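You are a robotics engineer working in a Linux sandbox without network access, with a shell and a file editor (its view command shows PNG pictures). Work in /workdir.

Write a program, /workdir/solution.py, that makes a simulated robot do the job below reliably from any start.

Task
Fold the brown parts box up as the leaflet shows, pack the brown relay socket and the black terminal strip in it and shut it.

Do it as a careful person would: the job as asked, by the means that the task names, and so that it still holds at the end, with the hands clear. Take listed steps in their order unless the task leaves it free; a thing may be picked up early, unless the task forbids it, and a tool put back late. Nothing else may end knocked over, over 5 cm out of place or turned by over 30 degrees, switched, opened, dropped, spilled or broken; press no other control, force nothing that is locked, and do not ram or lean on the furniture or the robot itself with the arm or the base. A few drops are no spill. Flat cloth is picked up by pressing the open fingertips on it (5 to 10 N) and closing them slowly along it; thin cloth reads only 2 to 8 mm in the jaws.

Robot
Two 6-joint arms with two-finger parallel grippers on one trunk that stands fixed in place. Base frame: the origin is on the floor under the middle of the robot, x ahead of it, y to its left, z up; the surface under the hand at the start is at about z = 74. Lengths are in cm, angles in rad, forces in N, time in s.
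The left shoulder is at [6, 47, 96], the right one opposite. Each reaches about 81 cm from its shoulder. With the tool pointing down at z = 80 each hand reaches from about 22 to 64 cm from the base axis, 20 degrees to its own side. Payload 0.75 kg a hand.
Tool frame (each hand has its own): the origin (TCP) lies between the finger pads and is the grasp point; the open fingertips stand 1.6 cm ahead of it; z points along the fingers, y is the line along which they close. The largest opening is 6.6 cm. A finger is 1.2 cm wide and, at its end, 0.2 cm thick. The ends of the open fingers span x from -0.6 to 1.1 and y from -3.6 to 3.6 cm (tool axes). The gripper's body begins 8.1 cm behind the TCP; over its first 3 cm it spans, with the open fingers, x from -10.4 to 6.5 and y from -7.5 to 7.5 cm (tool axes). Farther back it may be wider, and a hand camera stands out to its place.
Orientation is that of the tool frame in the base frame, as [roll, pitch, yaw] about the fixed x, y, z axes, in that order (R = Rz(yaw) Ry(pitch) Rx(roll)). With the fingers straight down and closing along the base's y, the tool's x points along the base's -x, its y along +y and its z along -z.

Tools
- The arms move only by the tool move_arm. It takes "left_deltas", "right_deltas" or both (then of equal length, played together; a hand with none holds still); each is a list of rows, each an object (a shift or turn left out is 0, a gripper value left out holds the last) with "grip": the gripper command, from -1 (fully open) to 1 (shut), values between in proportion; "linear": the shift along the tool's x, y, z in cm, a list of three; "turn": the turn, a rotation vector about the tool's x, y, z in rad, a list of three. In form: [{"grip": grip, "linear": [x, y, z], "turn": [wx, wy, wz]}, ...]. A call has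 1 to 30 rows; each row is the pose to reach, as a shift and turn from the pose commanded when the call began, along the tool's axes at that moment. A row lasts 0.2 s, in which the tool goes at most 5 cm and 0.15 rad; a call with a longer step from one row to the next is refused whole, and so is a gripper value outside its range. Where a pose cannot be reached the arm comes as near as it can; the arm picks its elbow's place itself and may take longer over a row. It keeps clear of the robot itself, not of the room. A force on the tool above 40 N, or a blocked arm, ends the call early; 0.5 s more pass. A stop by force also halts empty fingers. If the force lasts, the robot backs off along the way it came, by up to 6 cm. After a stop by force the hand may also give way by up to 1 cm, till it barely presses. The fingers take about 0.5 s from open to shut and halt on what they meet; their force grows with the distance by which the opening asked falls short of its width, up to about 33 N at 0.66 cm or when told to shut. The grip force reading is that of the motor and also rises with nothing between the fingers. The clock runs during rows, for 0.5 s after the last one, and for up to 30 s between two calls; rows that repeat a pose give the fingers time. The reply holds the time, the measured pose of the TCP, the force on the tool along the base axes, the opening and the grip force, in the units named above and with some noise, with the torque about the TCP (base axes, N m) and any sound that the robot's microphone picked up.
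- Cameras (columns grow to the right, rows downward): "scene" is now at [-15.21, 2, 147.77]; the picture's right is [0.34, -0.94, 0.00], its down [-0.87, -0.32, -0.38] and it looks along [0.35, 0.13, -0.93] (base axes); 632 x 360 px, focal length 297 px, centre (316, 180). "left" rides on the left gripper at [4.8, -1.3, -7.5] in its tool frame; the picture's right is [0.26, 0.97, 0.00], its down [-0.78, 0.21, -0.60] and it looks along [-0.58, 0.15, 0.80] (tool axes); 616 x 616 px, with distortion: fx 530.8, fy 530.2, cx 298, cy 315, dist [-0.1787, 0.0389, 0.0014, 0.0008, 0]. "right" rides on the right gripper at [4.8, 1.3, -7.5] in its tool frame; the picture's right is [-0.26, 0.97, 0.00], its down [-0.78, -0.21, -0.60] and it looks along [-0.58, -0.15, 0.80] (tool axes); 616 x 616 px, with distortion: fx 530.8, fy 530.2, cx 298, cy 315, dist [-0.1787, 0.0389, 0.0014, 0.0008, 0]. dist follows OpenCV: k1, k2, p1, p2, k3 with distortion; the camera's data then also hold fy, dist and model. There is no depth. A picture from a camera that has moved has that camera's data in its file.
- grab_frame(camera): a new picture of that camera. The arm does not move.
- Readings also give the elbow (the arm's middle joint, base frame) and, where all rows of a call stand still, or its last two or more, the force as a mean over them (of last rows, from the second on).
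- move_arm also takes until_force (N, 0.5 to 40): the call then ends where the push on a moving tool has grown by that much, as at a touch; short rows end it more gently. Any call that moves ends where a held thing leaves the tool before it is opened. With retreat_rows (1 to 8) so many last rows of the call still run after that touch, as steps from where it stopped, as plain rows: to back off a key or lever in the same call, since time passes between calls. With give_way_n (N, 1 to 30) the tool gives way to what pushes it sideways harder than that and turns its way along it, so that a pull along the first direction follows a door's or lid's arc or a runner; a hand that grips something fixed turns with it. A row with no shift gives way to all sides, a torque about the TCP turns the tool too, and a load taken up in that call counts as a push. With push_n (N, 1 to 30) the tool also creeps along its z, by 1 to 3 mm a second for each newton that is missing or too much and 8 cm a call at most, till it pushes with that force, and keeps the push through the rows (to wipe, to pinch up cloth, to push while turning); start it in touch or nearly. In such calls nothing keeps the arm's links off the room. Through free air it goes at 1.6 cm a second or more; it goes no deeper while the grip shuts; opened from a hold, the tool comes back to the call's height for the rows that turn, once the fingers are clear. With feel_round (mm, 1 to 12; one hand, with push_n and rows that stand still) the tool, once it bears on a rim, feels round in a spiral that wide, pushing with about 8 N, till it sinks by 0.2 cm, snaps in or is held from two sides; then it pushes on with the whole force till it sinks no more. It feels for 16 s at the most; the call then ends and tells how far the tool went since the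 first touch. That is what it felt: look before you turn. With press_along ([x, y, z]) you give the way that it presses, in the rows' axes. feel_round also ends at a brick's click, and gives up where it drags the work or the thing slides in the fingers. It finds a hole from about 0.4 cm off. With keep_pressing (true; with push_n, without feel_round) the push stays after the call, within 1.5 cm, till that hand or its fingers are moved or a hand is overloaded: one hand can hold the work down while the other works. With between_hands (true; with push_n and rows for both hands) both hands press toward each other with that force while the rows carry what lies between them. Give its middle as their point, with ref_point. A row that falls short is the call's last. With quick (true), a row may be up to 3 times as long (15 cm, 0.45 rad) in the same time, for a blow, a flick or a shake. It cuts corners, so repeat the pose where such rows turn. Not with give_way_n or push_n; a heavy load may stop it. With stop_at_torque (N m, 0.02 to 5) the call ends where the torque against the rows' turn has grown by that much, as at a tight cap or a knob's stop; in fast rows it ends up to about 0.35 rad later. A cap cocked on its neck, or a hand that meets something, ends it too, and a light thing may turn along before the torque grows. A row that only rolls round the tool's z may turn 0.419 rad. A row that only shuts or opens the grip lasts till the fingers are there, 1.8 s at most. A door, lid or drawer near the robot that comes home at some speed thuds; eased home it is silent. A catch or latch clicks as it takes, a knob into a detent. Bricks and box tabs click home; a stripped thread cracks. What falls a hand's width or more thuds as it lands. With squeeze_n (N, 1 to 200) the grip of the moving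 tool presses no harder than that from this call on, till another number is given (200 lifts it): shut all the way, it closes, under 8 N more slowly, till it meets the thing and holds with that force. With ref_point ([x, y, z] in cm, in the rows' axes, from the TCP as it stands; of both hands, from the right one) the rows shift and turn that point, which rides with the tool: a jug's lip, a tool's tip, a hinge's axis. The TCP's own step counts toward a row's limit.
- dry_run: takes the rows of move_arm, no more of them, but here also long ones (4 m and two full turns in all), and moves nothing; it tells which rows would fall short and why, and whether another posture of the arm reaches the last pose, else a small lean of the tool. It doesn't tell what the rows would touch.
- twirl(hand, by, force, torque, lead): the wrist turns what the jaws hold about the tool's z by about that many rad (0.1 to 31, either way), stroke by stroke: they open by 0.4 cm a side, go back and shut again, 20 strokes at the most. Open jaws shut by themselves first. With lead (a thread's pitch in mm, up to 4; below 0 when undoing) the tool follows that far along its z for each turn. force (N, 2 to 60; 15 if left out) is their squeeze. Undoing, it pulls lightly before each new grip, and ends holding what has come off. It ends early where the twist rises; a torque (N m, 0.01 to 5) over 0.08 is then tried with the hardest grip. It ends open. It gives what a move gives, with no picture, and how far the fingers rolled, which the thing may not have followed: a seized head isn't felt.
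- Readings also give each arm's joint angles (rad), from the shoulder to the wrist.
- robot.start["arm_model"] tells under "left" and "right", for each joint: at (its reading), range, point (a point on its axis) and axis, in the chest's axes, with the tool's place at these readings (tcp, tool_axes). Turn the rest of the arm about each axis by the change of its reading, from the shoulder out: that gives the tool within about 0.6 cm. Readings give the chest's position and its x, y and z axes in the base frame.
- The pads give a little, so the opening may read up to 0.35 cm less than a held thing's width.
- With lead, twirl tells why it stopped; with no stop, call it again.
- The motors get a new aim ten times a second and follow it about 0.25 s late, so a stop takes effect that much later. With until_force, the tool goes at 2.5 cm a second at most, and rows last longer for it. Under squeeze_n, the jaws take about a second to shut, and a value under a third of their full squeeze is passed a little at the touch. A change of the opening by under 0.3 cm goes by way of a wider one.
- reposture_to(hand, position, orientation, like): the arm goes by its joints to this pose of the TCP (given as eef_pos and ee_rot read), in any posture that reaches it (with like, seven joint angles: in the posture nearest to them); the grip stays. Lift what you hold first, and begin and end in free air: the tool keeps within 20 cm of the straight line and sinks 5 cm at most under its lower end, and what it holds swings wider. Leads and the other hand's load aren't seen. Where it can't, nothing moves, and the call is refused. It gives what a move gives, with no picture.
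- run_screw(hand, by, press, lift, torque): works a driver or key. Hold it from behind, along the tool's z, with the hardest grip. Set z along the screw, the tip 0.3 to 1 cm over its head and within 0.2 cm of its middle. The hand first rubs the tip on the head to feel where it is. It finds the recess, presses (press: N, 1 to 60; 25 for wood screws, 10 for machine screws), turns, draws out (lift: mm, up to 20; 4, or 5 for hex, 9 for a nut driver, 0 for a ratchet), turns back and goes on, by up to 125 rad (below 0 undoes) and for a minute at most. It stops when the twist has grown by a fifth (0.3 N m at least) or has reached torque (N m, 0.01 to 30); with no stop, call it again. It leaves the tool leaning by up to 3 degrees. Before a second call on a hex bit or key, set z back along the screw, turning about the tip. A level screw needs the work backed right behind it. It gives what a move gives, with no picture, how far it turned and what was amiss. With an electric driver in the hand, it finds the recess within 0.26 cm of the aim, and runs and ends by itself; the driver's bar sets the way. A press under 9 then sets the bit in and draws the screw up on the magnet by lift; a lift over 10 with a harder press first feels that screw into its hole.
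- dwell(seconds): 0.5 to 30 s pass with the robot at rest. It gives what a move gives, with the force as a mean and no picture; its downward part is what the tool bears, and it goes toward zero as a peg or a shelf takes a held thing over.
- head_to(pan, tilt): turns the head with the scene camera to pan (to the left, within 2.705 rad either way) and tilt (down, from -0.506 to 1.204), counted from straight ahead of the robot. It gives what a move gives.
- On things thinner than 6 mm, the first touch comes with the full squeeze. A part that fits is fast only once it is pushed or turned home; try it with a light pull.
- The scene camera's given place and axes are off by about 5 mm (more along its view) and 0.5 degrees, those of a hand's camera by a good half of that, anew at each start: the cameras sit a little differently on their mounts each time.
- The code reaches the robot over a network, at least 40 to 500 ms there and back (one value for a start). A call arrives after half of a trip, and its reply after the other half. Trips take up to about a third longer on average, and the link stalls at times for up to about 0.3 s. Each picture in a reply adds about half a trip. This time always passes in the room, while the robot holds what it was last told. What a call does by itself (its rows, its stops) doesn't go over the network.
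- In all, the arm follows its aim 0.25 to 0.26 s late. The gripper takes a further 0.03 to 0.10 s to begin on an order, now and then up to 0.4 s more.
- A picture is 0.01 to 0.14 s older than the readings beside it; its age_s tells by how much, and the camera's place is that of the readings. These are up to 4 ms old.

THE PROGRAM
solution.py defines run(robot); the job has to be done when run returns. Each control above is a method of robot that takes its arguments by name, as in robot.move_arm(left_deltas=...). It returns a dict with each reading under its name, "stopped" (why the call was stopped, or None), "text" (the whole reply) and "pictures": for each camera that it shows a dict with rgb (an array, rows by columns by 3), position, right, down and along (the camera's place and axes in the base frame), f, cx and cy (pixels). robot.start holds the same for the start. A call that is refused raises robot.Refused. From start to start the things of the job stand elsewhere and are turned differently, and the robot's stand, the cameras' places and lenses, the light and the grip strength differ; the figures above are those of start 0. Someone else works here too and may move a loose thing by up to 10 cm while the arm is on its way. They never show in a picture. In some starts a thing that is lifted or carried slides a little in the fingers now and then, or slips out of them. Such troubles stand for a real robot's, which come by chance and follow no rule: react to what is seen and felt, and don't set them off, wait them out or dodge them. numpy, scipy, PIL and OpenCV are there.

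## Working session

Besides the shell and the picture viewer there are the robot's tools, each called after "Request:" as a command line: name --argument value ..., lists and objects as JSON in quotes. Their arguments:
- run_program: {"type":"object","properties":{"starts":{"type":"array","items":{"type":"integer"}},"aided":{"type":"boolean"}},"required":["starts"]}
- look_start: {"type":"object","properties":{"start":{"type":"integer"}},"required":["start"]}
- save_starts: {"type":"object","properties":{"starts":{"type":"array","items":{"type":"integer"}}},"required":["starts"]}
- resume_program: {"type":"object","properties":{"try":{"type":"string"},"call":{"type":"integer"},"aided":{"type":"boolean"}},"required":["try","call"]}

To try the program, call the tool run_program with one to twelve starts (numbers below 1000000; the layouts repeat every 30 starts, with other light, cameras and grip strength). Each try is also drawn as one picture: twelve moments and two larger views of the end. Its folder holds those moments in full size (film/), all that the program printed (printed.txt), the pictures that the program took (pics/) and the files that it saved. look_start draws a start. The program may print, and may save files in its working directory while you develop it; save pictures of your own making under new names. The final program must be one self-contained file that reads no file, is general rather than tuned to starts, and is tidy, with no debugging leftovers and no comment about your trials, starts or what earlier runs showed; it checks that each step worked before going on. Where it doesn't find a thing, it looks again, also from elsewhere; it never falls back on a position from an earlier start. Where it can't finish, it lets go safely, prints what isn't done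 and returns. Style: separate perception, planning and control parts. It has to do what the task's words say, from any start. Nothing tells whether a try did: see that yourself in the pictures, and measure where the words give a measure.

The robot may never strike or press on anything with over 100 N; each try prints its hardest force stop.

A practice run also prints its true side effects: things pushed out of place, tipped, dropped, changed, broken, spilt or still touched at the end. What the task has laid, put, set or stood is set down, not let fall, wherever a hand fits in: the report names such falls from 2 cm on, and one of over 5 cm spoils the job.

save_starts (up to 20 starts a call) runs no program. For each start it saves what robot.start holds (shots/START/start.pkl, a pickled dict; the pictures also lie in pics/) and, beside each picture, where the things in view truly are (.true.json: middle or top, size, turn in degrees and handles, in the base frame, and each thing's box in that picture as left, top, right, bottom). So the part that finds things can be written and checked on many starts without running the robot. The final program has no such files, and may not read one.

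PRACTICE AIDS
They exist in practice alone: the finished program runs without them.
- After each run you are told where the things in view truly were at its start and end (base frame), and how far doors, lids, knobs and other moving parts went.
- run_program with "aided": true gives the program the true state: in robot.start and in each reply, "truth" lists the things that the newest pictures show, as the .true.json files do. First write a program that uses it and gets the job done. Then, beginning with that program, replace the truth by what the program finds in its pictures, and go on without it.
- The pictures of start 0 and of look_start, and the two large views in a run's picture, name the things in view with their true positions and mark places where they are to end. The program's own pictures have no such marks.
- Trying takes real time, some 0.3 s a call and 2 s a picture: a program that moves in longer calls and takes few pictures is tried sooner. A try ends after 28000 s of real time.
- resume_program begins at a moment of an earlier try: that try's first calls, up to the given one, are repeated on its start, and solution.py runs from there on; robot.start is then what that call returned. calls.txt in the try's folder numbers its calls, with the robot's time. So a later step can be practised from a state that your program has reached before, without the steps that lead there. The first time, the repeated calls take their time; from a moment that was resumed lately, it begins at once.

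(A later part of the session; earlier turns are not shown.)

```bash
cd /workdir && cat src/e_job.py
```

```text
# ======================================================================
# The job: each step acts, looks whether it worked, and is tried again if not
# ======================================================================

def around(box, name, width, step):
    return {name: (box.folds[name] - width, box.folds[name] + width, step)}


class Job:
    def __init__(self, robot):
        self.body, self.eyes = Body(robot), Eyes()
        self.left, self.right = self.body.left, self.body.right
        self.box = self.places = None
        self.calibrated = self.locked = False
        self.doubts, self.packed = [], []      # creases that the present step changes; places of the parts in the box

    def steps(self):
        """(what it is, the action, the test that it is done, tries) in the leaflet's order."""
        def folded(name, least):
            return lambda: self.box.folds[name] >= least

        steps = [('finding the blank', self.survey, lambda: self.places, 3),
                 ('lining the blank up', self.calibrate, lambda: self.calibrated, 4)]
        for side in (FAR, NEAR):
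            steps += [('raising a side', partial(self.raise_side, side), folded(('side', side), 86), 6)]
        for side in (NEAR, FAR):
            steps += [('turning the ears in', partial(self.turn_ears, side), partial(self.ears_in, side), 4)]
        steps += [('raising the front wall', self.raise_front, folded('front', 22), 4),
                  ('rolling the inner wall over', self.roll_inner, lambda: self.locked, 6),
                  ('raising the back wall', self.raise_back, lambda: self.box.folds['back'] + self.box.folds['lid'] > 45, 4)]
        for side in (NEAR, FAR):
            steps += [('folding a wing', partial(self.fold_wing, side), folded(('wing', side), 81), 4)]
        steps += [('folding the flap', self.fold_flap, folded('flap', 40), 4)]
        for count in (1, 2):
            steps += [('packing a part', self.pack, lambda count=count: len(self.packed) >= count, 6)]
        return steps + [('shutting the lid', self.shut, self.is_shut, 3)]

    def work(self, what, act, done, tries):
        for attempt in range(tries):
            try:
                act(attempt)
            except Trouble as trouble:
                print(f'{what}: {trouble}')
                self.withdraw()
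                self.review()
            if done():
                return
        raise Trouble(what)

    # ------------------------------------------------------------------ looking

    def look(self, camera):
        picture = self.body.robot.grab_frame(camera=camera)['pictures'][camera]
        if camera == 'scene':
            return self.eyes.view(camera, picture)
        arm = getattr(self.body, camera)
        return self.eyes.view(camera, picture, arm.nominal, arm.measured_joints(), arm.read('finger_gap'))

    def observe(self, *doubts, hand=None):
        views = [self.look('scene')] + ([self.look(hand.name)] if hand else [])
        box = track(self.box, views, doubts)
        if box is None:
            raise Trouble('the box does not look as it should')
        self.box = box

    def confirm(self, *doubts, hand=None):
        """Look once more with the hands in place, before they touch."""
        before = self.box
        self.observe(*doubts, hand=hand)
        if np.linalg.norm(self.box.origin - before.origin) > 1.6 or abs(wrap(self.box.heading - before.heading)) > 6:
            raise Trouble('the box has been moved')

    def expect(self, folds):
        self.box = self.box.folded(folds)

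    def review(self):
        """After a trouble: look at all the creases that the present step may have changed."""
        if self.box:
            try:
                self.observe(*self.doubts)
            except Trouble as trouble:
                print(trouble)

    def survey(self, attempt):
        self.body.robot.head_to(pan=(0, 0.3, -0.3)[attempt], tilt=0.9)
        self.body.travel(REST['left'], REST['right'])
        view = self.look('scene')
        box = track(locate(Box(40, -10, 0), view, 40, np.arange(-180, 180, 4)), [view], [])
        if box is None:
            raise Trouble('it is not in sight')
        self.box, self.places = box, Places(Surroundings(view, box))

    def calibrate(self, attempt):
        self.bring(*self.places.side[FAR], tolerance=1.5)
        self.body.travel(REST['left'], REST['right'])
        self.observe()
        before, views = self.box, []
        for arm in (self.right, self.left):
            for way in survey_ways(before, arm.name):
                if feasible(arm.kin, way):
                    arm.travel(way)
                    views.append(self.look(arm.name))
            arm.travel(REST[arm.name])
        views.append(self.look('scene'))
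        if agreement(before, views[-1:])[0] < 0.88:
            raise Trouble('the blank has been moved')
        self.box = self.eyes.calibrate(before, views)
        if agreement(self.box, views[:-1])[0] < 0.85:
            raise Trouble('the cameras do not agree')
        for arm in (self.left, self.right):
            arm.calibrate(self.eyes.errors[arm.name][6:])
        self.places, self.calibrated = Places(Surroundings(views[-1], self.box)), True

    # ------------------------------------------------------------------ holding and moving the box

    def withdraw(self):
        """Let go and take both hands clear, last the one that holds the box down."""
        for arm in sorted((self.right, self.left), key=lambda arm: arm.way.force.any()):
            try:
                loose = arm.way.but(gap=min(OPEN, arm.read('finger_gap') + 1.2), force=NONE)
                arm.go(loose, squeeze_n=200)
                if loose.tip()[2] < TABLE + 24:
                    self.back_off(arm)
                arm.travel(REST[arm.name])
            except Trouble as trouble:
                print(trouble)

    def back_off(self, arm):
        out = drawn_back(arm.way, 6)
        high = out.but(max(0, TABLE + 14 - out.tip()[2]) * UP + 0.15 * (arm.kin.shoulder - out.pos) * (1, 1, 0))
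        arm.go(*next((ways for ways in ([out, high], [out]) if arm.solve(interpolate(arm.way, ways, 3.5))), [arm.way.but(7 * UP)]))

    def hold(self, arm, way, force):
        arm.travel(way.but(8 * UP), way.but(0.8 * UP))
        arm.settle(0.3)
        arm.press(way, force)

    def is_at(self, goal, tolerance):
        return np.linalg.norm(self.box.origin - goal.origin) < tolerance and abs(wrap(self.box.heading - goal.heading)) < 3 * tolerance

    def bring(self, x, y, tolerance=1.0):
        """Put the box in a place, by whichever hold its state allows."""
        goal = self.box.placed(x, y, SQUARE)
        for _ in range(3):
            if self.is_at(goal, tolerance):
                return
            if self.locked:
                self.carry(self.left, wall_grips, goal)
            elif self.box.folds['side', FAR] > 60:
                self.carry(self.right, side_grips, goal)
            else:
                self.drag(goal, tolerance)
            self.observe()
        if not self.is_at(goal, 1.5 * tolerance):
            raise Trouble('the box did not come to its place')

    def drag(self, goal, tolerance):
        goal, ways = drag_ways({'left': self.left.kin, 'right': self.right.kin}, self.box, goal)
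        ways = dict(zip((self.left, self.right), ways))
        self.body.travel(*[way.but(7 * UP) for way in ways.values()])
        self.confirm()
        for arm, way in ways.items():
            arm.go(way.but(2 * UP))
            arm.press(way.but(0.8 * UP), 9)
        for _ in range(4):
            count = 2 + math.ceil(max(np.linalg.norm(goal.origin - self.box.origin) / 1.3, abs(wrap(goal.heading - self.box.heading)) / 3))
            self.body.play({arm: drag_path(arm.way, self.box, goal, count) for arm in ways})
            self.box = self.box.placed(goal.x, goal.y, goal.heading)
            self.observe()
            if self.is_at(goal, 0.6 * tolerance) or not self.is_at(goal, 4):
                break
        self.body.both(*[[arm.way.but(0.6 * UP, force=NONE), arm.way.but(9 * UP, force=NONE)] for arm in ways])

    def take(self, arm, grips, goal):
        """Pinch the box and slide it to the goal; the hand stays shut on it."""
        start = grips(arm.kin, self.box, goal)[0]
        arm.travel(start.but(7 * UP))
        self.confirm()
        start, end = grips(arm.kin, self.box, goal)
        arm.go(start.but(7 * UP), start)
        arm.settle(0.25)
        arm.go(start.but(gap=0))
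        arm.go(end.but(gap=0), step=2)
        arm.settle(0.2)
        self.box = self.box.placed(goal.x, goal.y, goal.heading)

    def let_go(self, arm):
        arm.go(arm.way.but(gap=3), arm.way.but(7 * UP, 3))

    def carry(self, arm, grips, goal):
        self.clear(self.left if arm is self.right else self.right)
        self.take(arm, grips, goal)
        self.let_go(arm)

    def clear(self, arm):
        """Take a hand off the box and out of the other's way."""
        if arm.way.force.any():
            arm.lift()
        if np.linalg.norm(arm.way.pos - self.box.origin) < 27:
            way = bearing(self.box, 26, 0, self.box.U, 25, OPEN).but(13 * UP) if arm is self.left else REST['right']
            arm.travel(way if feasible(arm.kin, way) else REST[arm.name])

    # ------------------------------------------------------------------ sides and ears

    def raise_side(self, side, attempt):
        name = ('side', side)
        ears = [{('ear', side, end): (-76, 20, 3)} for end in (FRONT, BACK)]
        self.doubts = [{name: (0, 104, 2)}, *ears]
        self.bring(*self.places.side[side])
        self.clear(self.left)
        if self.box.folds[name] < 8:
            self.prise(side, (2.5, 3.2, 1.8, 3.7, 1.2, 2.8)[attempt])
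        self.right.travel(SidePlan(self.box, side).at(6.7, 6.5))
        self.confirm({name: (0, 104, 2)}, hand=self.right)
        if self.box.folds[name] < 6:
            raise Trouble('it has sprung flat again')
        self.fold_over(side, 8 + 6 * (self.box.folds[name] > 60))
        self.expect({name: 92, ('ear', side, FRONT): -35, ('ear', side, BACK): -35})
        self.observe({name: (0, 104, 2)}, *ears, hand=self.right)

    def prise(self, side, tilt):
        arm = self.right
        arm.travel(SidePlan(self.box, side).straddle(tilt).but(6 * UP))
        self.confirm(hand=arm)
        plan = SidePlan(self.box, side)
        down = plan.straddle(tilt)
        arm.go(down.but(0.8 * UP))
        arm.settle()
        arm.press(down.but(0.1 * UP), 15)
        arm.go(arm.way.but(gap=4.88), squeeze_n=12)
        way, pivot = arm.way, arm.measured().tip(-plan.out)
        for angles in ((0, 0.4, 0.8, 1.2, 1.6, 2, 2.5, 3, 3.7, 4.5, 6, 8, 11), np.linspace(15, 36, 6)):
            if arm.read('finger_gap') > 5.05:
                arm.go(*plan.prise(way, pivot, angles), step=1)
        caught = arm.read('finger_gap') > 5.05
        arm.go(arm.way.but(0.4 * UP, force=NONE), arm.way.but(0.4 * UP, OPEN, NONE), rest=1)
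        arm.go(arm.way.but(3 * UP), squeeze_n=200)
        self.expect({('side', side): 15 * caught})

    def fold_over(self, side, seconds):
        plan, arm = SidePlan(self.box, side), self.right
        self.hold(self.left, plan.hold(self.left.kin), 20)
        self.left.go(self.left.way.but(force=self.left.way.force + 3 * plan.out))
        arm.go(plan.at(6.7, 5), plan.at(6.5, 0.45), step=1.5)
        arm.settle(0.2)
        arm.go(*plan.rise(), step=1)
        arm.settle(0.2)
        for force in range(13, 21):
            angle = plan.angle(arm.measured())
            if angle > 153:
                break
            arm.go(plan.further(min(158, angle + 5), force), rest=5)
        self.body.wait(seconds)
        arm.go(*plan.leave())

    def ear_in(self, side, end):
        return self.box.folds['ear', side, end] >= (80 if end == FRONT else 72)

    def ears_in(self, side):
        return self.ear_in(side, FRONT) and self.ear_in(side, BACK)

    def turn_ears(self, side, attempt):
        arm = self.right
        self.doubts = [{('ear', side, end): (-76, 112, 3)} for end in (FRONT, BACK)]
        self.bring(*self.places.side[side])
        if self.left.way.force.any():
            self.left.lift()
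        self.hold(self.left, bearing(self.box, 18.2, 0, self.box.U, 37, OPEN), 15)
        for end in (BACK, FRONT):
            if not self.ear_in(side, end):
                plan = EarPlan(self.box, side, end)
                arm.travel(plan.at(plan.begin, 3).but(7 * UP))
                self.confirm(around(self.box, plan.name, 15, 3))
                plan = EarPlan(self.box, side, end)
                arm.go(plan.at(plan.begin, 3).but(7 * UP), plan.at(plan.begin, 3))
                arm.settle(0.25)
                arm.go(*plan.swing())
                self.body.wait((6 if end == FRONT else 2) + 5 * attempt)
                arm.go(*plan.leave())
                self.expect({plan.name: 88})
        arm.travel(overhead(self.box))
        self.observe(around(self.box, ('side', side), 8, 2), *self.doubts, hand=arm)

    # ------------------------------------------------------------------ the double front wall

    def raise_front(self, attempt):
        left, right = self.left, self.right
        self.doubts = [{'front': (0, 80, 3)}]
        self.clear(left)
        self.take(right, side_grips, self.box.placed(*self.places.front, SQUARE))
        self.observe()
        plan, grip = FrontPlan(self.box), right.way
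        outside = plan.under(3.6, 12.8)
        left.travel(outside.but(8 * UP), outside)
        left.settle(0.2)
        right.go(plan.tilted(grip), step=1)
        right.settle(0.2)
        left.go(plan.under(4.5, 10.2), plan.under(7), step=1)
        right.go(grip, step=1)
        left.go(*map(plan.under, range(12, 83, 7)), step=2)
        self.body.wait(2)
        left.go(*map(plan.under, (70, 60, 50)), drawn_back(plan.under(45), 6))
        self.expect({'front': 42})
        self.clear(left)
        self.observe(*self.doubts)
        if self.box.folds['front'] >= 22:
            goal = self.box.placed(*self.places.roll, SQUARE)
            right.go(grip.but(goal.origin - self.box.origin), step=2)
            right.settle(0.2)
            self.box = self.box.placed(goal.x, goal.y, self.box.heading)
        self.let_go(right)
        self.observe(*self.doubts)

    def roll_inner(self, attempt):
        left = self.left
        self.doubts = [{'front': (20, 95, 5), 'top': (0, 90, 10)}, {'inner': (0, 90, 6)}]
        self.bring(*self.places.roll, tolerance=1.3)
        self.hold(self.right, bearing(self.box, -4.5, 0, self.box.U, -28, 0.8), 12)
        left.travel(FrontPlan(self.box).approach().but(5 * UP + 2 * self.box.U))
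        self.confirm(around(self.box, 'front', 12, 3), hand=left)
        plan = FrontPlan(self.box)
        if self.box.folds['front'] < 84:
            left.go(plan.approach())
            left.settle(0.2)
            left.go(*plan.raise_wall(), step=0.8)
            left.go(*plan.roll(), step=0.6)
            self.close_wall(plan)
        self.expect({'front': 90, 'top': 90, 'inner': 90})
        for w in (1, 5, -3):
            top = plan.flat_on_top(w)
            left.go(top.but(2.5 * UP), top.but(0.6 * UP))
            left.settle()
            left.press(top, 18 + attempt)
            self.body.wait(5)
            left.lift(3)
            if self.body.clicks >= 2:
                break
        left.go(wall_grips(left.kin, self.box, self.box)[0].but(8 * UP))
        self.observe({'front': (40, 95, 5)}, hand=left)
        if self.box.folds['front'] < 84:
            raise Trouble('it has sprung open')
        if not self.body.clicks and attempt < 4:
            raise Trouble('the tabs have not clicked home')
        self.locked = True
        self.expect({name: 90 for name in self.box.folds if name in ('front', 'top', 'inner') or name[0] in ('side', 'ear')})

    def close_wall(self, plan):
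        """Pinch the inner wall shut against the front wall, rocking its tabs past the base."""
        left = self.left
        left.go(plan.pinch(2.8, 0.9, 0, -3 * UP), step=0.4, rest=2)
        z = left.measured().tip()[2] - TABLE
        left.go(plan.pinch(2.3, z + 0.1), plan.pinch(1.5, z + 0.3, 2), step=1)
        left.go(left.way.but(gap=0), rest=3)
        for up, lean in ((0.7, 5), (0.5, -2), (0.7, 5), (0.5, -2)):
            if left.read('finger_gap') > 1.0:
                left.go(plan.pinch(1.1, z + up, lean).but(gap=0), rest=3)
        left.go(plan.pinch(0.9, z, -2, -10 * UP).but(gap=0), rest=3)
        closed = left.read('finger_gap') < 1.3
        left.go(plan.pinch(1.2, 1.0), plan.pinch(1.8, 1.0).but(0.3 * self.box.U), rest=1)
        if not closed:
            raise Trouble('the inner wall has jammed')
        left.go(left.way.but(gap=2.5), left.way.but(7 * UP, 2.5))

    # ------------------------------------------------------------------ back wall, wings and flap

    def hold_wall(self):
        if not self.left.way.force.any():
            self.left.travel(ledge(self.box, 7, 12))
            self.confirm()
            self.left.go(ledge(self.box, 7, 8), ledge(self.box, 6.6, 6.6))
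            self.left.settle(0.25)
            self.left.press(ledge(self.box, 6.6, 5.9), 14)

    def lid_doubts(self):
        return [around(self.box, 'back', 16, 4) | around(self.box, 'lid', 12, 4), around(self.box, 'flap', 24, 3)]

    def raise_back(self, attempt):
        left, right = self.left, self.right
        self.doubts = [{'back': (0, 70, 5), 'lid': (0, 50, 5)}]
        self.clear(right)
        if left.way.force.any():
            left.lift()
        self.take(left, wall_grips, self.box.placed(*self.places.lid, SQUARE))
        self.observe()
        plan, grip = LidPlan(self.box), left.way
        outside = plan.under(3, OPEN).but(-6 * self.box.U)
        right.travel(outside.but(10 * UP), outside)
        left.go(plan.tilted(grip))
        right.go(plan.under(3, OPEN), step=1.5)
        left.go(grip)
        self.let_go(left)
        self.hold_wall()
        plan = LidPlan(self.box)
        right.go(*plan.raise_back(), step=2.5)
        self.body.wait(6)
        right.go(*plan.leave_back())
        self.expect({'back': 45, 'lid': 30})
        self.observe(*self.doubts)

    def swing(self, at, begin, top, gap, seconds, end):
        """Pinch a panel at one angle, swing it to another, hold it there and let it come back."""
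        arm = self.right
        arm.travel(drawn_back(at(begin, 4), 6), at(begin, 4))
        arm.settle(0.25)
        arm.go(at(begin, gap))
        arm.go(*[at(a, gap) for a in np.linspace(begin, top, math.ceil((top - begin) / 6.5) + 1)[1:]])
        self.body.wait(seconds)
        back = [at(a, 1.4) for a in np.linspace(top - 17, end + 8, 6)]
        arm.go(at(top - 10, 0.8), *back, at(end, 2.5), drawn_back(at(end, 2.5), 6))

    def fold_wing(self, side, attempt):
        name = ('wing', side)
        self.doubts = [*self.lid_doubts(), {name: (-10, 110, 3)}]
        self.bring(*self.places.lid, tolerance=1.5)
        self.hold_wall()
        self.swing(partial(LidPlan(self.box).wing, side), self.box.folds[name], 157, 0, 25, 115)
        self.expect({name: 91})
        self.observe(*self.doubts)

    def fold_flap(self, attempt):
        self.doubts = [self.lid_doubts()[0], {'flap': (-30, 100, 3)}]
        self.bring(*self.places.lid, tolerance=1.5)
        self.hold_wall()
        self.swing(LidPlan(self.box).flap, self.box.folds['flap'], 108, 0.33, 2 + 4 * attempt, 66)
        self.expect({'flap': 54, 'back': 56 - self.box.folds['lid']})
        self.observe(*self.doubts)

    # ------------------------------------------------------------------ packing and shutting

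    def loose_parts(self, camera, centre, half, scale):
        """The parts that a camera sees outside the box, those on the board first; notes those inside."""
        parts = find_parts(self.look(camera), centre, half, scale)
        inside = [(part.foot - self.box.origin) @ self.box.rot for part in parts if self.box.holds(part.foot)]
        self.packed = max(inside, self.packed, key=len)
        parts = [part for part in parts
                 if np.linalg.norm((part.foot - self.left.kin.shoulder)[:2]) < 76 and not self.box.holds(part.foot)]
        return sorted(parts, key=lambda part: (-part.foot[2], np.linalg.norm(part.foot - self.box.origin)))

    def search(self):
        """What the left hand's camera finds on a round over the table."""
        for spot in search_spots(self.box):
            ways = viewpoints_over(self.left.kin, spot)
            if ways and len(self.packed) < 2:
                self.left.travel(ways[-1])
                yield from self.loose_parts('left', spot, 14, 8)

    def examine(self, part):
        """The part as the left hand's camera shows it from close by, or None if it is none."""
        for way in viewpoints_over(self.left.kin, part.foot)[:3]:
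            self.left.travel(way)
            for seen in find_parts(self.look('left'), part.foot, 11, 12):
                if 3.9 < seen.size[0] < 6 and 1.5 < seen.size[1] < 5.4 and np.linalg.norm(seen.foot - part.foot) < 3:
                    return seen
        return None

    def withdraw_gently(self):
        if self.left.way.force.any():
            self.left.lift()
        self.body.travel(REST['left'], REST['right'])

    def pack(self, attempt):
        left = self.left
        self.doubts = self.lid_doubts()
        self.bring(*self.places.lid, tolerance=1.5)
        self.withdraw_gently()
        self.observe()
        parts = self.loose_parts('scene', (45, 10), 42, 4)
        part = len(self.packed) < 2 and next(filter(None, map(self.examine, chain(parts, self.search()))), None)
        if len(self.packed) >= 2:
            return
        if not part:
            raise Trouble('no part is in sight')
        w = -3.4 if self.packed and self.packed[0][1] > 0 else 3.4
        plan = PackPlan(left.kin, self.box, part, [p for p in parts if np.linalg.norm(p.foot - part.foot) > 3], w)
        left.travel(plan.grip.but(6 * UP), plan.grip.but(2.5 * UP))
        left.settle()
        if not is_there(self.look('left'), part):
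            raise Trouble('the part has been moved')
        left.go(plan.grip, step=1.5)
        if left.lag() > left.BLOCKED:
            raise Trouble('a finger has landed on the part')
        left.settle()
        left.go(left.way.but(gap=0), squeeze_n=25, rest=2)
        width = left.read('finger_gap')
        if not 1.3 < width < 5.8:
            left.go(plan.grip, squeeze_n=200)
            raise Trouble('the part is not in the jaws')
        low, over = plan.carry()
        for ways in ([left.way.but(2.8 * UP)], [low], over):
            left.go(*ways, step=2.5)
            if left.read('finger_gap') < width - 1.2:
                raise Trouble('the part has slipped out')
        left.go(plan.drop.but(0.8 * UP), step=1.5)
        left.settle(0.25)
        left.go(plan.drop.but(force=-2 * UP), step=0.4, rest=1)
        loose = left.way.but(gap=min(OPEN, width + 1.0), force=NONE)
        left.go(loose, rest=2, squeeze_n=200)
        left.go(drawn_back(loose, 3), drawn_back(loose, 3).but(8 * UP))
        self.packed.append(np.array([0, w, 0]))

    def is_shut(self):
        return self.box.folds['back'] > 80 and self.box.folds['back'] + self.box.folds['lid'] > 170

    def shut(self, attempt):
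        left, right = self.left, self.right
        self.doubts = [{'back': (10, 95, 5), 'lid': (15, 100, 5)}, {'flap': (-10, 110, 4)}]
        self.observe(*self.lid_doubts())
        self.bring(*self.places.lid, tolerance=1.5)
        self.hold_wall()
        if self.box.folds['back'] + self.box.folds['lid'] < 88:
            right.travel(*ShutPlan(self.box).ease_side(3 + attempt))
            right.travel(REST['right'])
        self.confirm()
        plan, flap = ShutPlan(self.box), self.box.folds['flap']
        right.travel(*plan.approach())
        right.go(*plan.raise_back(), step=1)
        right.go(*plan.lower_lid(), step=0.5)
        if right.lag() > right.BLOCKED:
            raise Trouble('the wings do not go in')
        right.settle()
        self.expect({'back': 90, 'lid': 61})
        self.observe(*self.lid_doubts())
        plan, U = ShutPlan(self.box), self.box.U
        left.go(left.way.but(0.5 * UP, force=NONE), left.way.but(1.5 * UP + 4.5 * U, force=NONE), plan.horn(61, flap, push=0).but(1.5 * U))
        self.body.both([plan.horn(61, a, push=np.interp(a, (flap, flap + 25), (0, 3))) for a in np.linspace(flap, 103, 8)],
                       [plan.cradle(61, force, min(3, force)) for force in np.linspace(2, 4.5, 8)], step=1.5)
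        self.body.both([plan.horn(65, 105, 6.2), plan.horn(70, 105, 6.2), plan.horn(70, 104, 6.2)],
                       [plan.cradle(66, 6, 3), plan.cradle(72, 7, 3), plan.cradle(77, 7, 3)], step=0.3)
        right.settle()
        self.body.both([left.way.but(1.5 * U + 0.5 * UP, force=NONE), ledge(self.box, 11, 9, 0)], [plan.cradle(78, 5)], step=1.5)
        right.go(plan.cradle(83, 6), plan.cradle(90, 7), step=0.5, rest=2)
        self.expect({'lid': 90, 'flap': 90})
        top = ledge(self.box, 4.5, 5.9, 0)
        left.go(top.but(4 * UP), top.but(UP))
        left.press(top, 10)
        self.body.wait(15)
        right.go(drawn_back(right.way, 6))
        self.withdraw_gently()
        self.body.wait(4)
        self.observe(*self.doubts)


def run(robot):
    job = Job(robot)
    steps = job.steps()
    for index, step in enumerate(steps):
        try:
            job.work(*step)
        except Trouble:
            job.withdraw()
            print('Not done:', ', '.join(dict.fromkeys(what for what, *_ in steps[index:])))
            return
    print('The box is folded, packed and shut.')
```

```bash
cd /workdir && cat src/c_planning.py
```

```text
# ======================================================================
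# Planning: the hands' waypoints for each step, from where the box and the parts are
# ======================================================================

SQUARE = 90.0          # the heading at which the box is worked on: front wall to the left
PLATFORM = 17.5        # the robot's own platform overhangs the table up to this x
REST = {'left': Way([26, 45, 100], upright([-1, 0, 0]), OPEN), 'right': Way([26, -47, 100], upright([-1, 0, 0]), OPEN)}
DRAG_SPOTS = {'left': [(u, w) for u in (16.5, 10.4) for w in (0, 4, -4)] + [(16.5, -7), (10.4, -7), (10.4, -11.5)],
              'right': [(u, w) for u in (-16, -10.4, -4) for w in (0, -5, 5)] + [(-10.4, -11.5)]}


class Places:
    """Where the box is put for each step: within both arms' reach, on the table and clear of the board."""

    def __init__(self, around):
        y = min(-19.0, around.room(19, 52) - 21.5)
        self.side = {FAR: (34.5, y), NEAR: (max(40.3, min(around.edge, 26) + 16.5), y)}
        self.front = (32.0, min(y, around.room(27, 37) - 25))
        y = min(-10.0, around.room(19, 50) - 12)
        self.roll, self.lid = (31.0, y), (35.5, y)


def bearing(box, u, w, x_axis, lean, gap):
    """The fingertips on the flat card at (u, w), the hand leaning toward its own x."""
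    return tip_at(box.at(u, w, CARD + 0.3 * abs(sin(lean))), leaned(upright(x_axis), x_axis, lean), gap)


def astride(box, panel, u, w, along, flip, gap):
    """The jaws on both sides of a panel, with the tips at (u, w) and pointing along it."""
    rot, shift = box.frames()[panel]
    z, y = rot @ unit([along[0], along[1], 0]), flip * rot[:, 2]
    return tip_at(rot @ np.array([u, w, 0]) + shift, np.column_stack([np.cross(y, z), y, z]), gap)


def lengthwise(box, lean):
    """The hand closing along the box's length, its body leaning toward the front."""
    return leaned(upright(box.W), box.U, lean)


def drawn_back(way, by):
    return way.but(-by * way.rot[:, 2], force=NONE)


def feasible(kin, way):
    """Within reach with some to spare, and with the gripper's body clear of the robot's platform."""
    body = np.array([(x, y, -8.0) for x, y in ((6.5, 0), (-11, 0), (0, 7.5), (0, -7.5))]) @ way.rot.T + way.pos
    if np.any((body[:, 0] < PLATFORM + 2) & (body[:, 2] < 87)) or np.linalg.norm(way.pos - 20 * way.rot[:, 2] - kin.shoulder) > 59:
        return False
    q = kin.posture(way.pos, way.rot)
    return q is not None and q[1] < kin.limits[1, 1] - 0.03


def first_feasible(kin, options):
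    """The first option (a list of waypoints) that the arm can follow."""
    for ways in options:
        if all(feasible(kin, way) for way in ways):
            return ways
    raise Trouble('it is out of reach')


def viewpoint(hand, target, distance, rot):
    """The waypoint at which the hand's camera looks at a target."""
    side = 1 if hand == 'right' else -1
    camera, sight = np.array([4.8, 1.3 * side, -7.5]), np.array([-0.58, -0.15 * side, 0.8])
    return Way(target - rot @ (camera + distance * sight), rot, OPEN)


def survey_ways(box, hand):
    """Viewpoints around the flat blank in postures varied enough to tell the joints' offsets apart."""
    U, W = box.U, box.W
    views = {'right': [(-14, 3, 28, -W - 0.4 * U, -U, 10), (-2, -9, 20, -U, -U, 0), (-4, 4, 24, -U, -U, 18), (0, 0, 36, -U, -U, 0),
                       (-20, -5, 24, W, U, 10), (-22, -6, 26, W, -U, 45), (-24, 2, 24, U, -U, 30), (0, 0, 33, U, -U, 30)],
             'left': [(12, 2, 22, -W, U, 20), (2, 0, 30, U, U, 22), (12, 7, 19, U, U, 0), (8, 0, 33, U, U, 0),
                      (14, -5, 22, W, U, 18), (8, -4, 27, W, U, 45), (12, 0, 30, W - U, U, 25)]}[hand]
    return [viewpoint(hand, box.at(u, w, 0), distance, leaned(upright(x), toward, lean))
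            for u, w, distance, x, toward, lean in views]


def overhead(box):
    return viewpoint('right', box.at(1, 0, 3), 31, leaned(upright(box.U), -box.U, 33))


def drag_ways(kins, box, goal):
    """A place as near to the goal as both hands can drag the flat blank, and where their fingertips start."""
    def options(hand, stop):
        for lean in (0, 20, 33):
            for u, w in DRAG_SPOTS[hand]:
                toward = unit((kins[hand].shoulder - box.at(u, w, 0)) * (1, 1, 0))
                yield [bearing(b, u, w, toward, lean, 1.0) for b in (box, stop)]

    for share in (1, 0.7, 0.4):
        stop = box.toward(goal, share)
        with suppress(Trouble):
            return stop, [first_feasible(kins[hand], options(hand, stop))[0] for hand in ('left', 'right')]
    raise Trouble('it is out of reach')


def drag_path(way, box, goal, count):
    """The rows of a hand that presses on the blank and takes it from its place to the goal."""
    spot = (way.tip() - box.origin) @ box.rot
    tips = [box.toward(goal, share).at(*spot) for share in np.linspace(0, 1, count + 1)]
    pull = 0.45 * abs(way.force[2]) * min(1.0, np.linalg.norm(tips[-1] - tips[0]) / 0.5)
    rows = [way.but(b - tips[0], force=way.force + pull * unit(b - a + 1e-9)) for a, b in zip(tips, tips[1:])]
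    return [way.but(force=rows[0].force)] + rows + [rows[-1], rows[-1].but(force=way.force)]


def side_grips(kin, box, goal):
    """The right hand astride the raised far side: at the box's place and at the goal."""
    def grip(b, lean):
        return astride(b.folded({('side', FAR): 93}), ('side', FAR), -2, -12.4, (sin(lean), cos(lean)), 1, 3)

    return first_feasible(kin, ([grip(box, lean), grip(goal, lean)] for lean in (0, 18, 32)))


def wall_grips(kin, box, goal):
    """The left hand astride the finished front wall: at the box's place and at the goal."""
    def grip(b, w, lean):
        return tip_at(b.at(7.33, w, 2.5), leaned(upright(b.W), b.W, lean), 3)

    return first_feasible(kin, ([grip(box, w, lean), grip(goal, w, lean)] for w, lean in ((1.5, 15), (3, 25), (3, 35))))


def ledge(box, u, z, w=3):
    """The backs of the left hand's shut fingers toward the top of the front wall."""
    return tip_at(box.at(u, w, z), lengthwise(box, 56), 0)


class SidePlan:
    """A side is first prised off the table, then pushed up and far enough over to stay upright."""

    U = -4.0

    def __init__(self, box, side):
        self.box, self.side, self.out = box, side, side * box.W
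        self.crease = box.at(self.U, 9.15 * side, 0)
        self.rot = leaned(leaned(upright(-box.U), -box.U, 30), self.out, 4)

    def straddle(self, tilt):
        """One fingertip on the table just outside the edge, the other on the card at the crease."""
        return tip_at(self.crease + 5.93 * self.out, leaned(upright(-self.box.U), self.out, tilt), OPEN, self.out)

    def prise(self, way, pivot, angles):
        return [way.but(force=-19 * UP).turned(pivot, turn(np.cross(self.out, UP), a)) for a in angles]

    def hold(self, kin):
        box = self.box
        return first_feasible(kin, ([bearing(box, u, -0.5 - 1.5 * self.side, turn(UP, 15) @ box.U, lean, 4.5)]
                                    for u, lean in ((5.5, 40), (6.5, 44), (9, 44), (11, 44))))[0]

    def at(self, r, z, force=NONE):
        return tip_at(self.crease + r * self.out + z * UP, self.rot, OPEN, self.out, force)

    def across(self, angle):
        return -sin(angle) * self.out + cos(angle) * UP

    def under_edge(self, angle):
        return self.at(5.55 * cos(angle), max(0, 5.55 * sin(angle) - 1.1), 3 * self.across(angle) - 2 * self.out)

    def on_face(self, angle):
        return self.at(4.6 * cos(angle) + 0.15 * sin(angle), 4.6 * sin(angle) + 0.15 - 0.15 * cos(angle), 3 * self.across(angle))

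    def rise(self):
        return [self.at(5.4, 0.4), *map(self.under_edge, range(20, 80, 8)), *map(self.on_face, range(85, 136, 10))]

    def angle(self, way):
        """The side's angle, by the place of the fingertip that pushes it."""
        tip = way.tip(self.out) - self.crease
        return math.degrees(math.atan2(tip[2] - 0.15, tip @ self.out)) + 2

    def further(self, angle, force):
        return self.on_face(angle).but(force=-force * (cos(28) * UP + sin(28) * self.out))

    def leave(self):
        return [self.on_face(a).but(force=NONE) for a in range(140, 89, -15)] + [self.at(3, 5), self.at(3.5, 8)]


class EarPlan:
    """An ear is pinched lightly, swung far past square and brought back to it."""

    LEAST, TOP = -22, 157      # the range through which the wrist rolls along

    def __init__(self, box, side, end):
        self.box, self.side, self.end, self.name = box, side, end, ('ear', side, end)
        self.begin = box.folds[self.name]

    def at(self, angle, gap, inward=0.0):
        side, end = self.side, self.end
        lean = 24 if (side, end) == (NEAR, FRONT) else 0
        place, roll = (astride(self.box.folded({('side', side): 91, self.name: a}), self.name, 11.6 * end, 12.7 * side,
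                               (end * sin(lean), -side * cos(lean)), -end, gap) for a in (angle, max(angle, self.LEAST)))
        return tip_at(place.tip() - inward * side * self.box.W, roll.rot, gap)

    def swing(self):
        begin = max(self.begin, self.LEAST)
        angles = np.linspace(begin, self.TOP, math.ceil((self.TOP - begin) / 7) + 1)
        return [self.at(a, 0.33, np.interp(a, (60, 110), (0.2, 0.6)) * (a > begin)) for a in angles]

    def leave(self):
        last = self.at(90, 1.6).but(0.65 * self.end * self.box.U)
        return [self.at(self.TOP - 10, 1.0, 0.6), *[self.at(a, 1.6, 0.4) for a in np.linspace(self.TOP - 17, 100, 6)],
                last, last, last.but(gap=3), last.but(6 * UP, 3)]


class FrontPlan:
    """The front wall is raised by its free end; then the inner wall is rolled over the ears and pressed home."""

    W = 1.0

    def __init__(self, box):
        self.box, self.curled = box, box.folds['top'] + box.folds['inner'] > 60

    def tilted(self, way):
        """A grip on the far side, after rolling the box about its near crease so that its front edge lifts."""
        return way.turned(self.box.at(0, 8.5, 0), turn(self.box.U, -13))

    def under(self, angle, r=9.7):
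        box = self.box.folded({'front': angle, 'top': 0, 'inner': 0})
        lean, gap = np.interp(angle, (40, 80), (45, 31)), np.interp(angle, (20, 45), (OPEN, 3.0))
        return tip_at(box.point('front', 7.65 + r, 0, -0.15), lengthwise(box, lean), gap, box.U)

    def push(self, front, top, inner, r, lean, gap=None):
        """The inner fingertip on the inner wall; the outer one backs the front wall unless gap is given."""
        box = self.box
        tip = box.folded({'front': front, 'top': top, 'inner': inner}).point('inner', 13.8 + r, self.W, -CARD / 2)
        if gap is None:
            gap = min(6.5, (7.9 - (tip - box.origin) @ box.U) / cos(lean))
        return tip_at(tip, lengthwise(box, lean), gap, -box.U)

    def backing(self, front):
        """The outer fingertip on the front wall, the inner one above an inner wall that is curled already."""
        tip = self.box.folded({'front': front}).point('front', 7.65 + 4.5, self.W, -CARD / 2)
        return tip_at(tip, lengthwise(self.box, 63), 6.5, self.box.U)

    def approach(self):
        folds = self.box.folds
        if self.curled:
            return drawn_back(self.backing(folds['front'] - 12), 5)
        return self.push(folds['front'], folds['top'], folds['inner'], 4.0, 30, 6.5).but(2.2 * self.box.U)

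    def raise_wall(self):
        folds = self.box.folds
        if self.curled:
            return [self.backing(a) for a in np.linspace(folds['front'] - 12, 88, 7)]
        path = [(60, 2, 1, 4.0, 30), (75, 3, 2, 3.5, 30), (86, 6, 4, 2.7, 30), (89, 20, 8, 2.4, 30), (89, 35, 12, 2.5, 31),
                (89, 48, 16, 2.9, 32)]
        return [self.push(a, max(t, min(folds['top'], 48)), max(i, min(folds['inner'], 16)), r, lean, 6.5)
                for a, t, i, r, lean in path if a > min(folds['front'], 80)] + [self.push(88, 55, 20, 3.3, 32, 6)]

    def roll(self):
        return [self.push(90, *pose) for pose in ((60, 22, 3.5, 32), (75, 28, 3.8, 25), (85, 35, 4, 17), (90, 45, 4.2, 9),
                                                  (90, 55, 4.4, 3), (90, 65, 4.5, 0))]

    def pinch(self, gap, z, lean=0, force=NONE):
        """The jaws astride the double wall, the outer fingertip on the front wall at height z."""
        return tip_at(self.box.at(7.85, self.W, z), lengthwise(self.box, lean), gap, self.box.U, force)

    def flat_on_top(self, w):
        return tip_at(self.box.at(5.3, w, 6.5), lengthwise(self.box, 80), OPEN, -UP)


class LidPlan:
    """The back wall and the lid are raised by the flap; then the wings and the flap are swung in."""

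    def __init__(self, box):
        self.box = box

    def tilted(self, way):
        """A grip on the front wall, after tipping the box forward so that the flap lifts."""
        return way.turned(self.box.at(7.8, 0, 0), turn(self.box.W, 8))

    def under(self, back, gap):
        box = self.box.folded({'back': back, 'lid': 0, 'flap': 0})
        return tip_at(box.point('flap', -29.3, -2.5, -0.15), lengthwise(box, -58), gap, -UP)

    def on_flap(self, gap, **folds):
        return astride(self.box.folded({'lid': 0, 'flap': 0} | folds), 'flap', -29.3, -2.5, (1, 0), 1, gap)

    def over(self, lid, lean, gap):
        box = self.box.folded({'back': 91, 'lid': lid, 'flap': 0})
        return tip_at(box.point('flap', -29.3, -2.5, -0.2), lengthwise(box, lean), gap, -box.U)

    def raise_back(self):
        return ([self.under(a, np.interp(a, (8, 32), (OPEN, 1.2))) for a in range(8, 33, 6)]
                + [self.on_flap(1.2, back=a) for a in range(38, 91, 7)]
                + [self.over(*pose) for pose in ((12, 0, 1.5), (24, 0, 2.2), (36, 0, 2.8), (48, -4, 3.3), (58, -8, 3.6))])

    def leave_back(self):
        last = self.on_flap(5, back=45, lid=30)
        return [self.over(40, -4, 3.3), self.on_flap(4, back=65, lid=32), last, drawn_back(last, 6)]

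    def wing(self, side, angle, gap):
        name = ('wing', side)
        return astride(self.box.folded({name: angle}), name, -24.0, 12.1 * side, (cos(28), -side * sin(28)), -side, gap)

    def flap(self, angle, gap):
        """On the flap; the lid sinks as it is swung, to keep the hand within reach."""
        folds = self.box.folds
        back = np.interp(angle, (folds['flap'] + 20, max(90, folds['flap'] + 40)), (folds['back'], 55 - folds['lid']))
        return self.on_flap(gap, back=back, lid=folds['lid'], flap=angle)


class ShutPlan:
    """The right hand raises the back wall and lowers the lid while the left one steers the flap in."""

    def __init__(self, box):
        self.box = box

    def ease_side(self, force):
        """From inside, the fingertips bend the far side outward so that its wing will pass."""
        box = self.box
        inside = tip_at(box.at(3, -6.3, 4.2), lengthwise(box, -8), 0)
        push = inside.but(-2 * box.W, force=-force * box.W)
        return [inside.but(18 * UP), inside, inside.but(-1.2 * box.W), *[push] * 4, inside, inside.but(18 * UP)]

    def behind(self, back, lid, lean, gap, r=4.5):
        tip = self.box.folded({'back': back, 'lid': lid}).point('lid', -13.2 - r, 0, -0.2)
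        return tip_at(tip, lengthwise(self.box, -lean), gap, self.box.U)

    def approach(self):
        start = self.behind(self.box.folds['back'], self.box.folds['lid'], 74, 0.5, 4.8)
        return [start.but(-14 * self.box.U + 12 * UP), start.but(-12 * self.box.U + UP), start.but(-1.5 * self.box.U), start]

    def cradle(self, lid, down=0, forward=0):
        """One fingertip on the lid and one on the back wall, which keeps that wall upright."""
        r = np.interp(lid, (35, 75), (4.6, 5.7))
        apart = np.array([1.7 + r * cos(lid) + 0.2 * sin(lid), r * sin(lid) + 0.2 - 0.2 * cos(lid)])
        way = self.behind(90, lid, 90 - math.degrees(math.atan2(apart[1], apart[0])), np.linalg.norm(apart), r)
        return way.but(force=-down * UP + forward * self.box.U)

    def raise_back(self):
        back, lid = self.box.folds['back'], self.box.folds['lid']
        return [self.behind(a, lid, lean, gap) for a, lean, gap in ((45, 74, 1.5), (58, 72, 3), (70, 72, 4.5), (85, 70, 5.9))
                if a > min(back, 80)] + [self.cradle(lid + 3, 1, 2)]

    def lower_lid(self):
        path = ((38, 1, 2), (44, 1, 2), (50, 2, 2), (56, 2, 2), (61, 2, 1))
        return [self.cradle(*pose) for pose in path if pose[0] > min(self.box.folds['lid'] + 3, 60)]

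    def horn(self, lid, flap, z=None, push=3):
        """The left hand's shut fingers against the flap's edge, like a shoehorn."""
        box = self.box
        edge = box.folded({'back': 90, 'lid': lid, 'flap': flap}).point('flap', -32.15, 0, -0.15)
        tip = np.r_[edge[:2], edge[2] - 1.8 if z is None else TABLE + z]
        return tip_at(tip, lengthwise(box, 25), 0).but(0.2 * box.U, force=-push * box.U)


class PackPlan:
    """A part is taken across two sides that have room beside them and set down at w in the box."""

    def __init__(self, kin, box, part, others, w):
        def crowding(grip):
            tips = [grip.tip(side * grip.rot[:, 1]) for side in (1, -1)]
            return max([0] + [5 - np.linalg.norm((tip - other.foot)[:2]) for tip in tips for other in others])

        options = []
        for lean, off in ((22, 70), (30, 70), (37, 60), (18, 115)):
            for quarter in (0, 2, 1, 3):
                toward = turn(UP, part.heading + 90 * quarter)[:, 0]
                if toward @ unit((kin.shoulder - part.foot) * (1, 1, 0)) > cos(off):
                    gap = min(OPEN, part.size[1 - quarter % 2] + 2.4)
                    grip = tip_at(part.foot + 0.55 * UP, leaned(upright(toward), toward, lean), gap)
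                    height = CARD + 0.6 + 2.7 * sin(abs(lean - 26))
                    options += [[grip.but(6 * UP), grip, tip_at(box.at(u, w, height), leaned(upright(box.U), box.U, 26), 0)]
                                for u in (0.3, 1.0)]
        _, self.grip, self.drop = first_feasible(kin, sorted(options, key=lambda ways: round(crowding(ways[1]))))
        self.box = box

    def carry(self):
        """Waypoints that keep low, and rise only to pass the front wall."""
        low = self.drop.but(15 * self.box.U + 4.2 * UP)
        return low, [self.drop.but(12 * self.box.U + 6.6 * UP), self.drop.but(2.5 * self.box.U + 6.6 * UP), self.drop.but(3 * UP)]


def viewpoints_over(kin, spot):
    """Viewpoints for the left camera that show a spot clear of the fingers, steepest first."""
    ways = []
    for swing, lean, distance in ((0, -20, 22), (40, -20, 22), (0, -8, 24), (40, -8, 24), (0, 5, 26), (130, -25, 26), (-130, -25, 26)):
        x_axis = turn(UP, swing) @ unit((kin.shoulder - spot) * (1, 1, 0))
        ways.append(viewpoint('left', spot - 2.5 * x_axis, distance, leaned(upright(x_axis), x_axis, lean)))
    return [way for way in ways if way.tip()[2] > TABLE + 8 and feasible(kin, way)]


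def search_spots(box):
    """A round for the left camera: over the box and the table beside it."""
    return [box.at(u, w, 1) for u, w in ((0, 0), (18, 0), (20, -13), (33, -13), (33, 0), (46, 0), (46, -13))]
```

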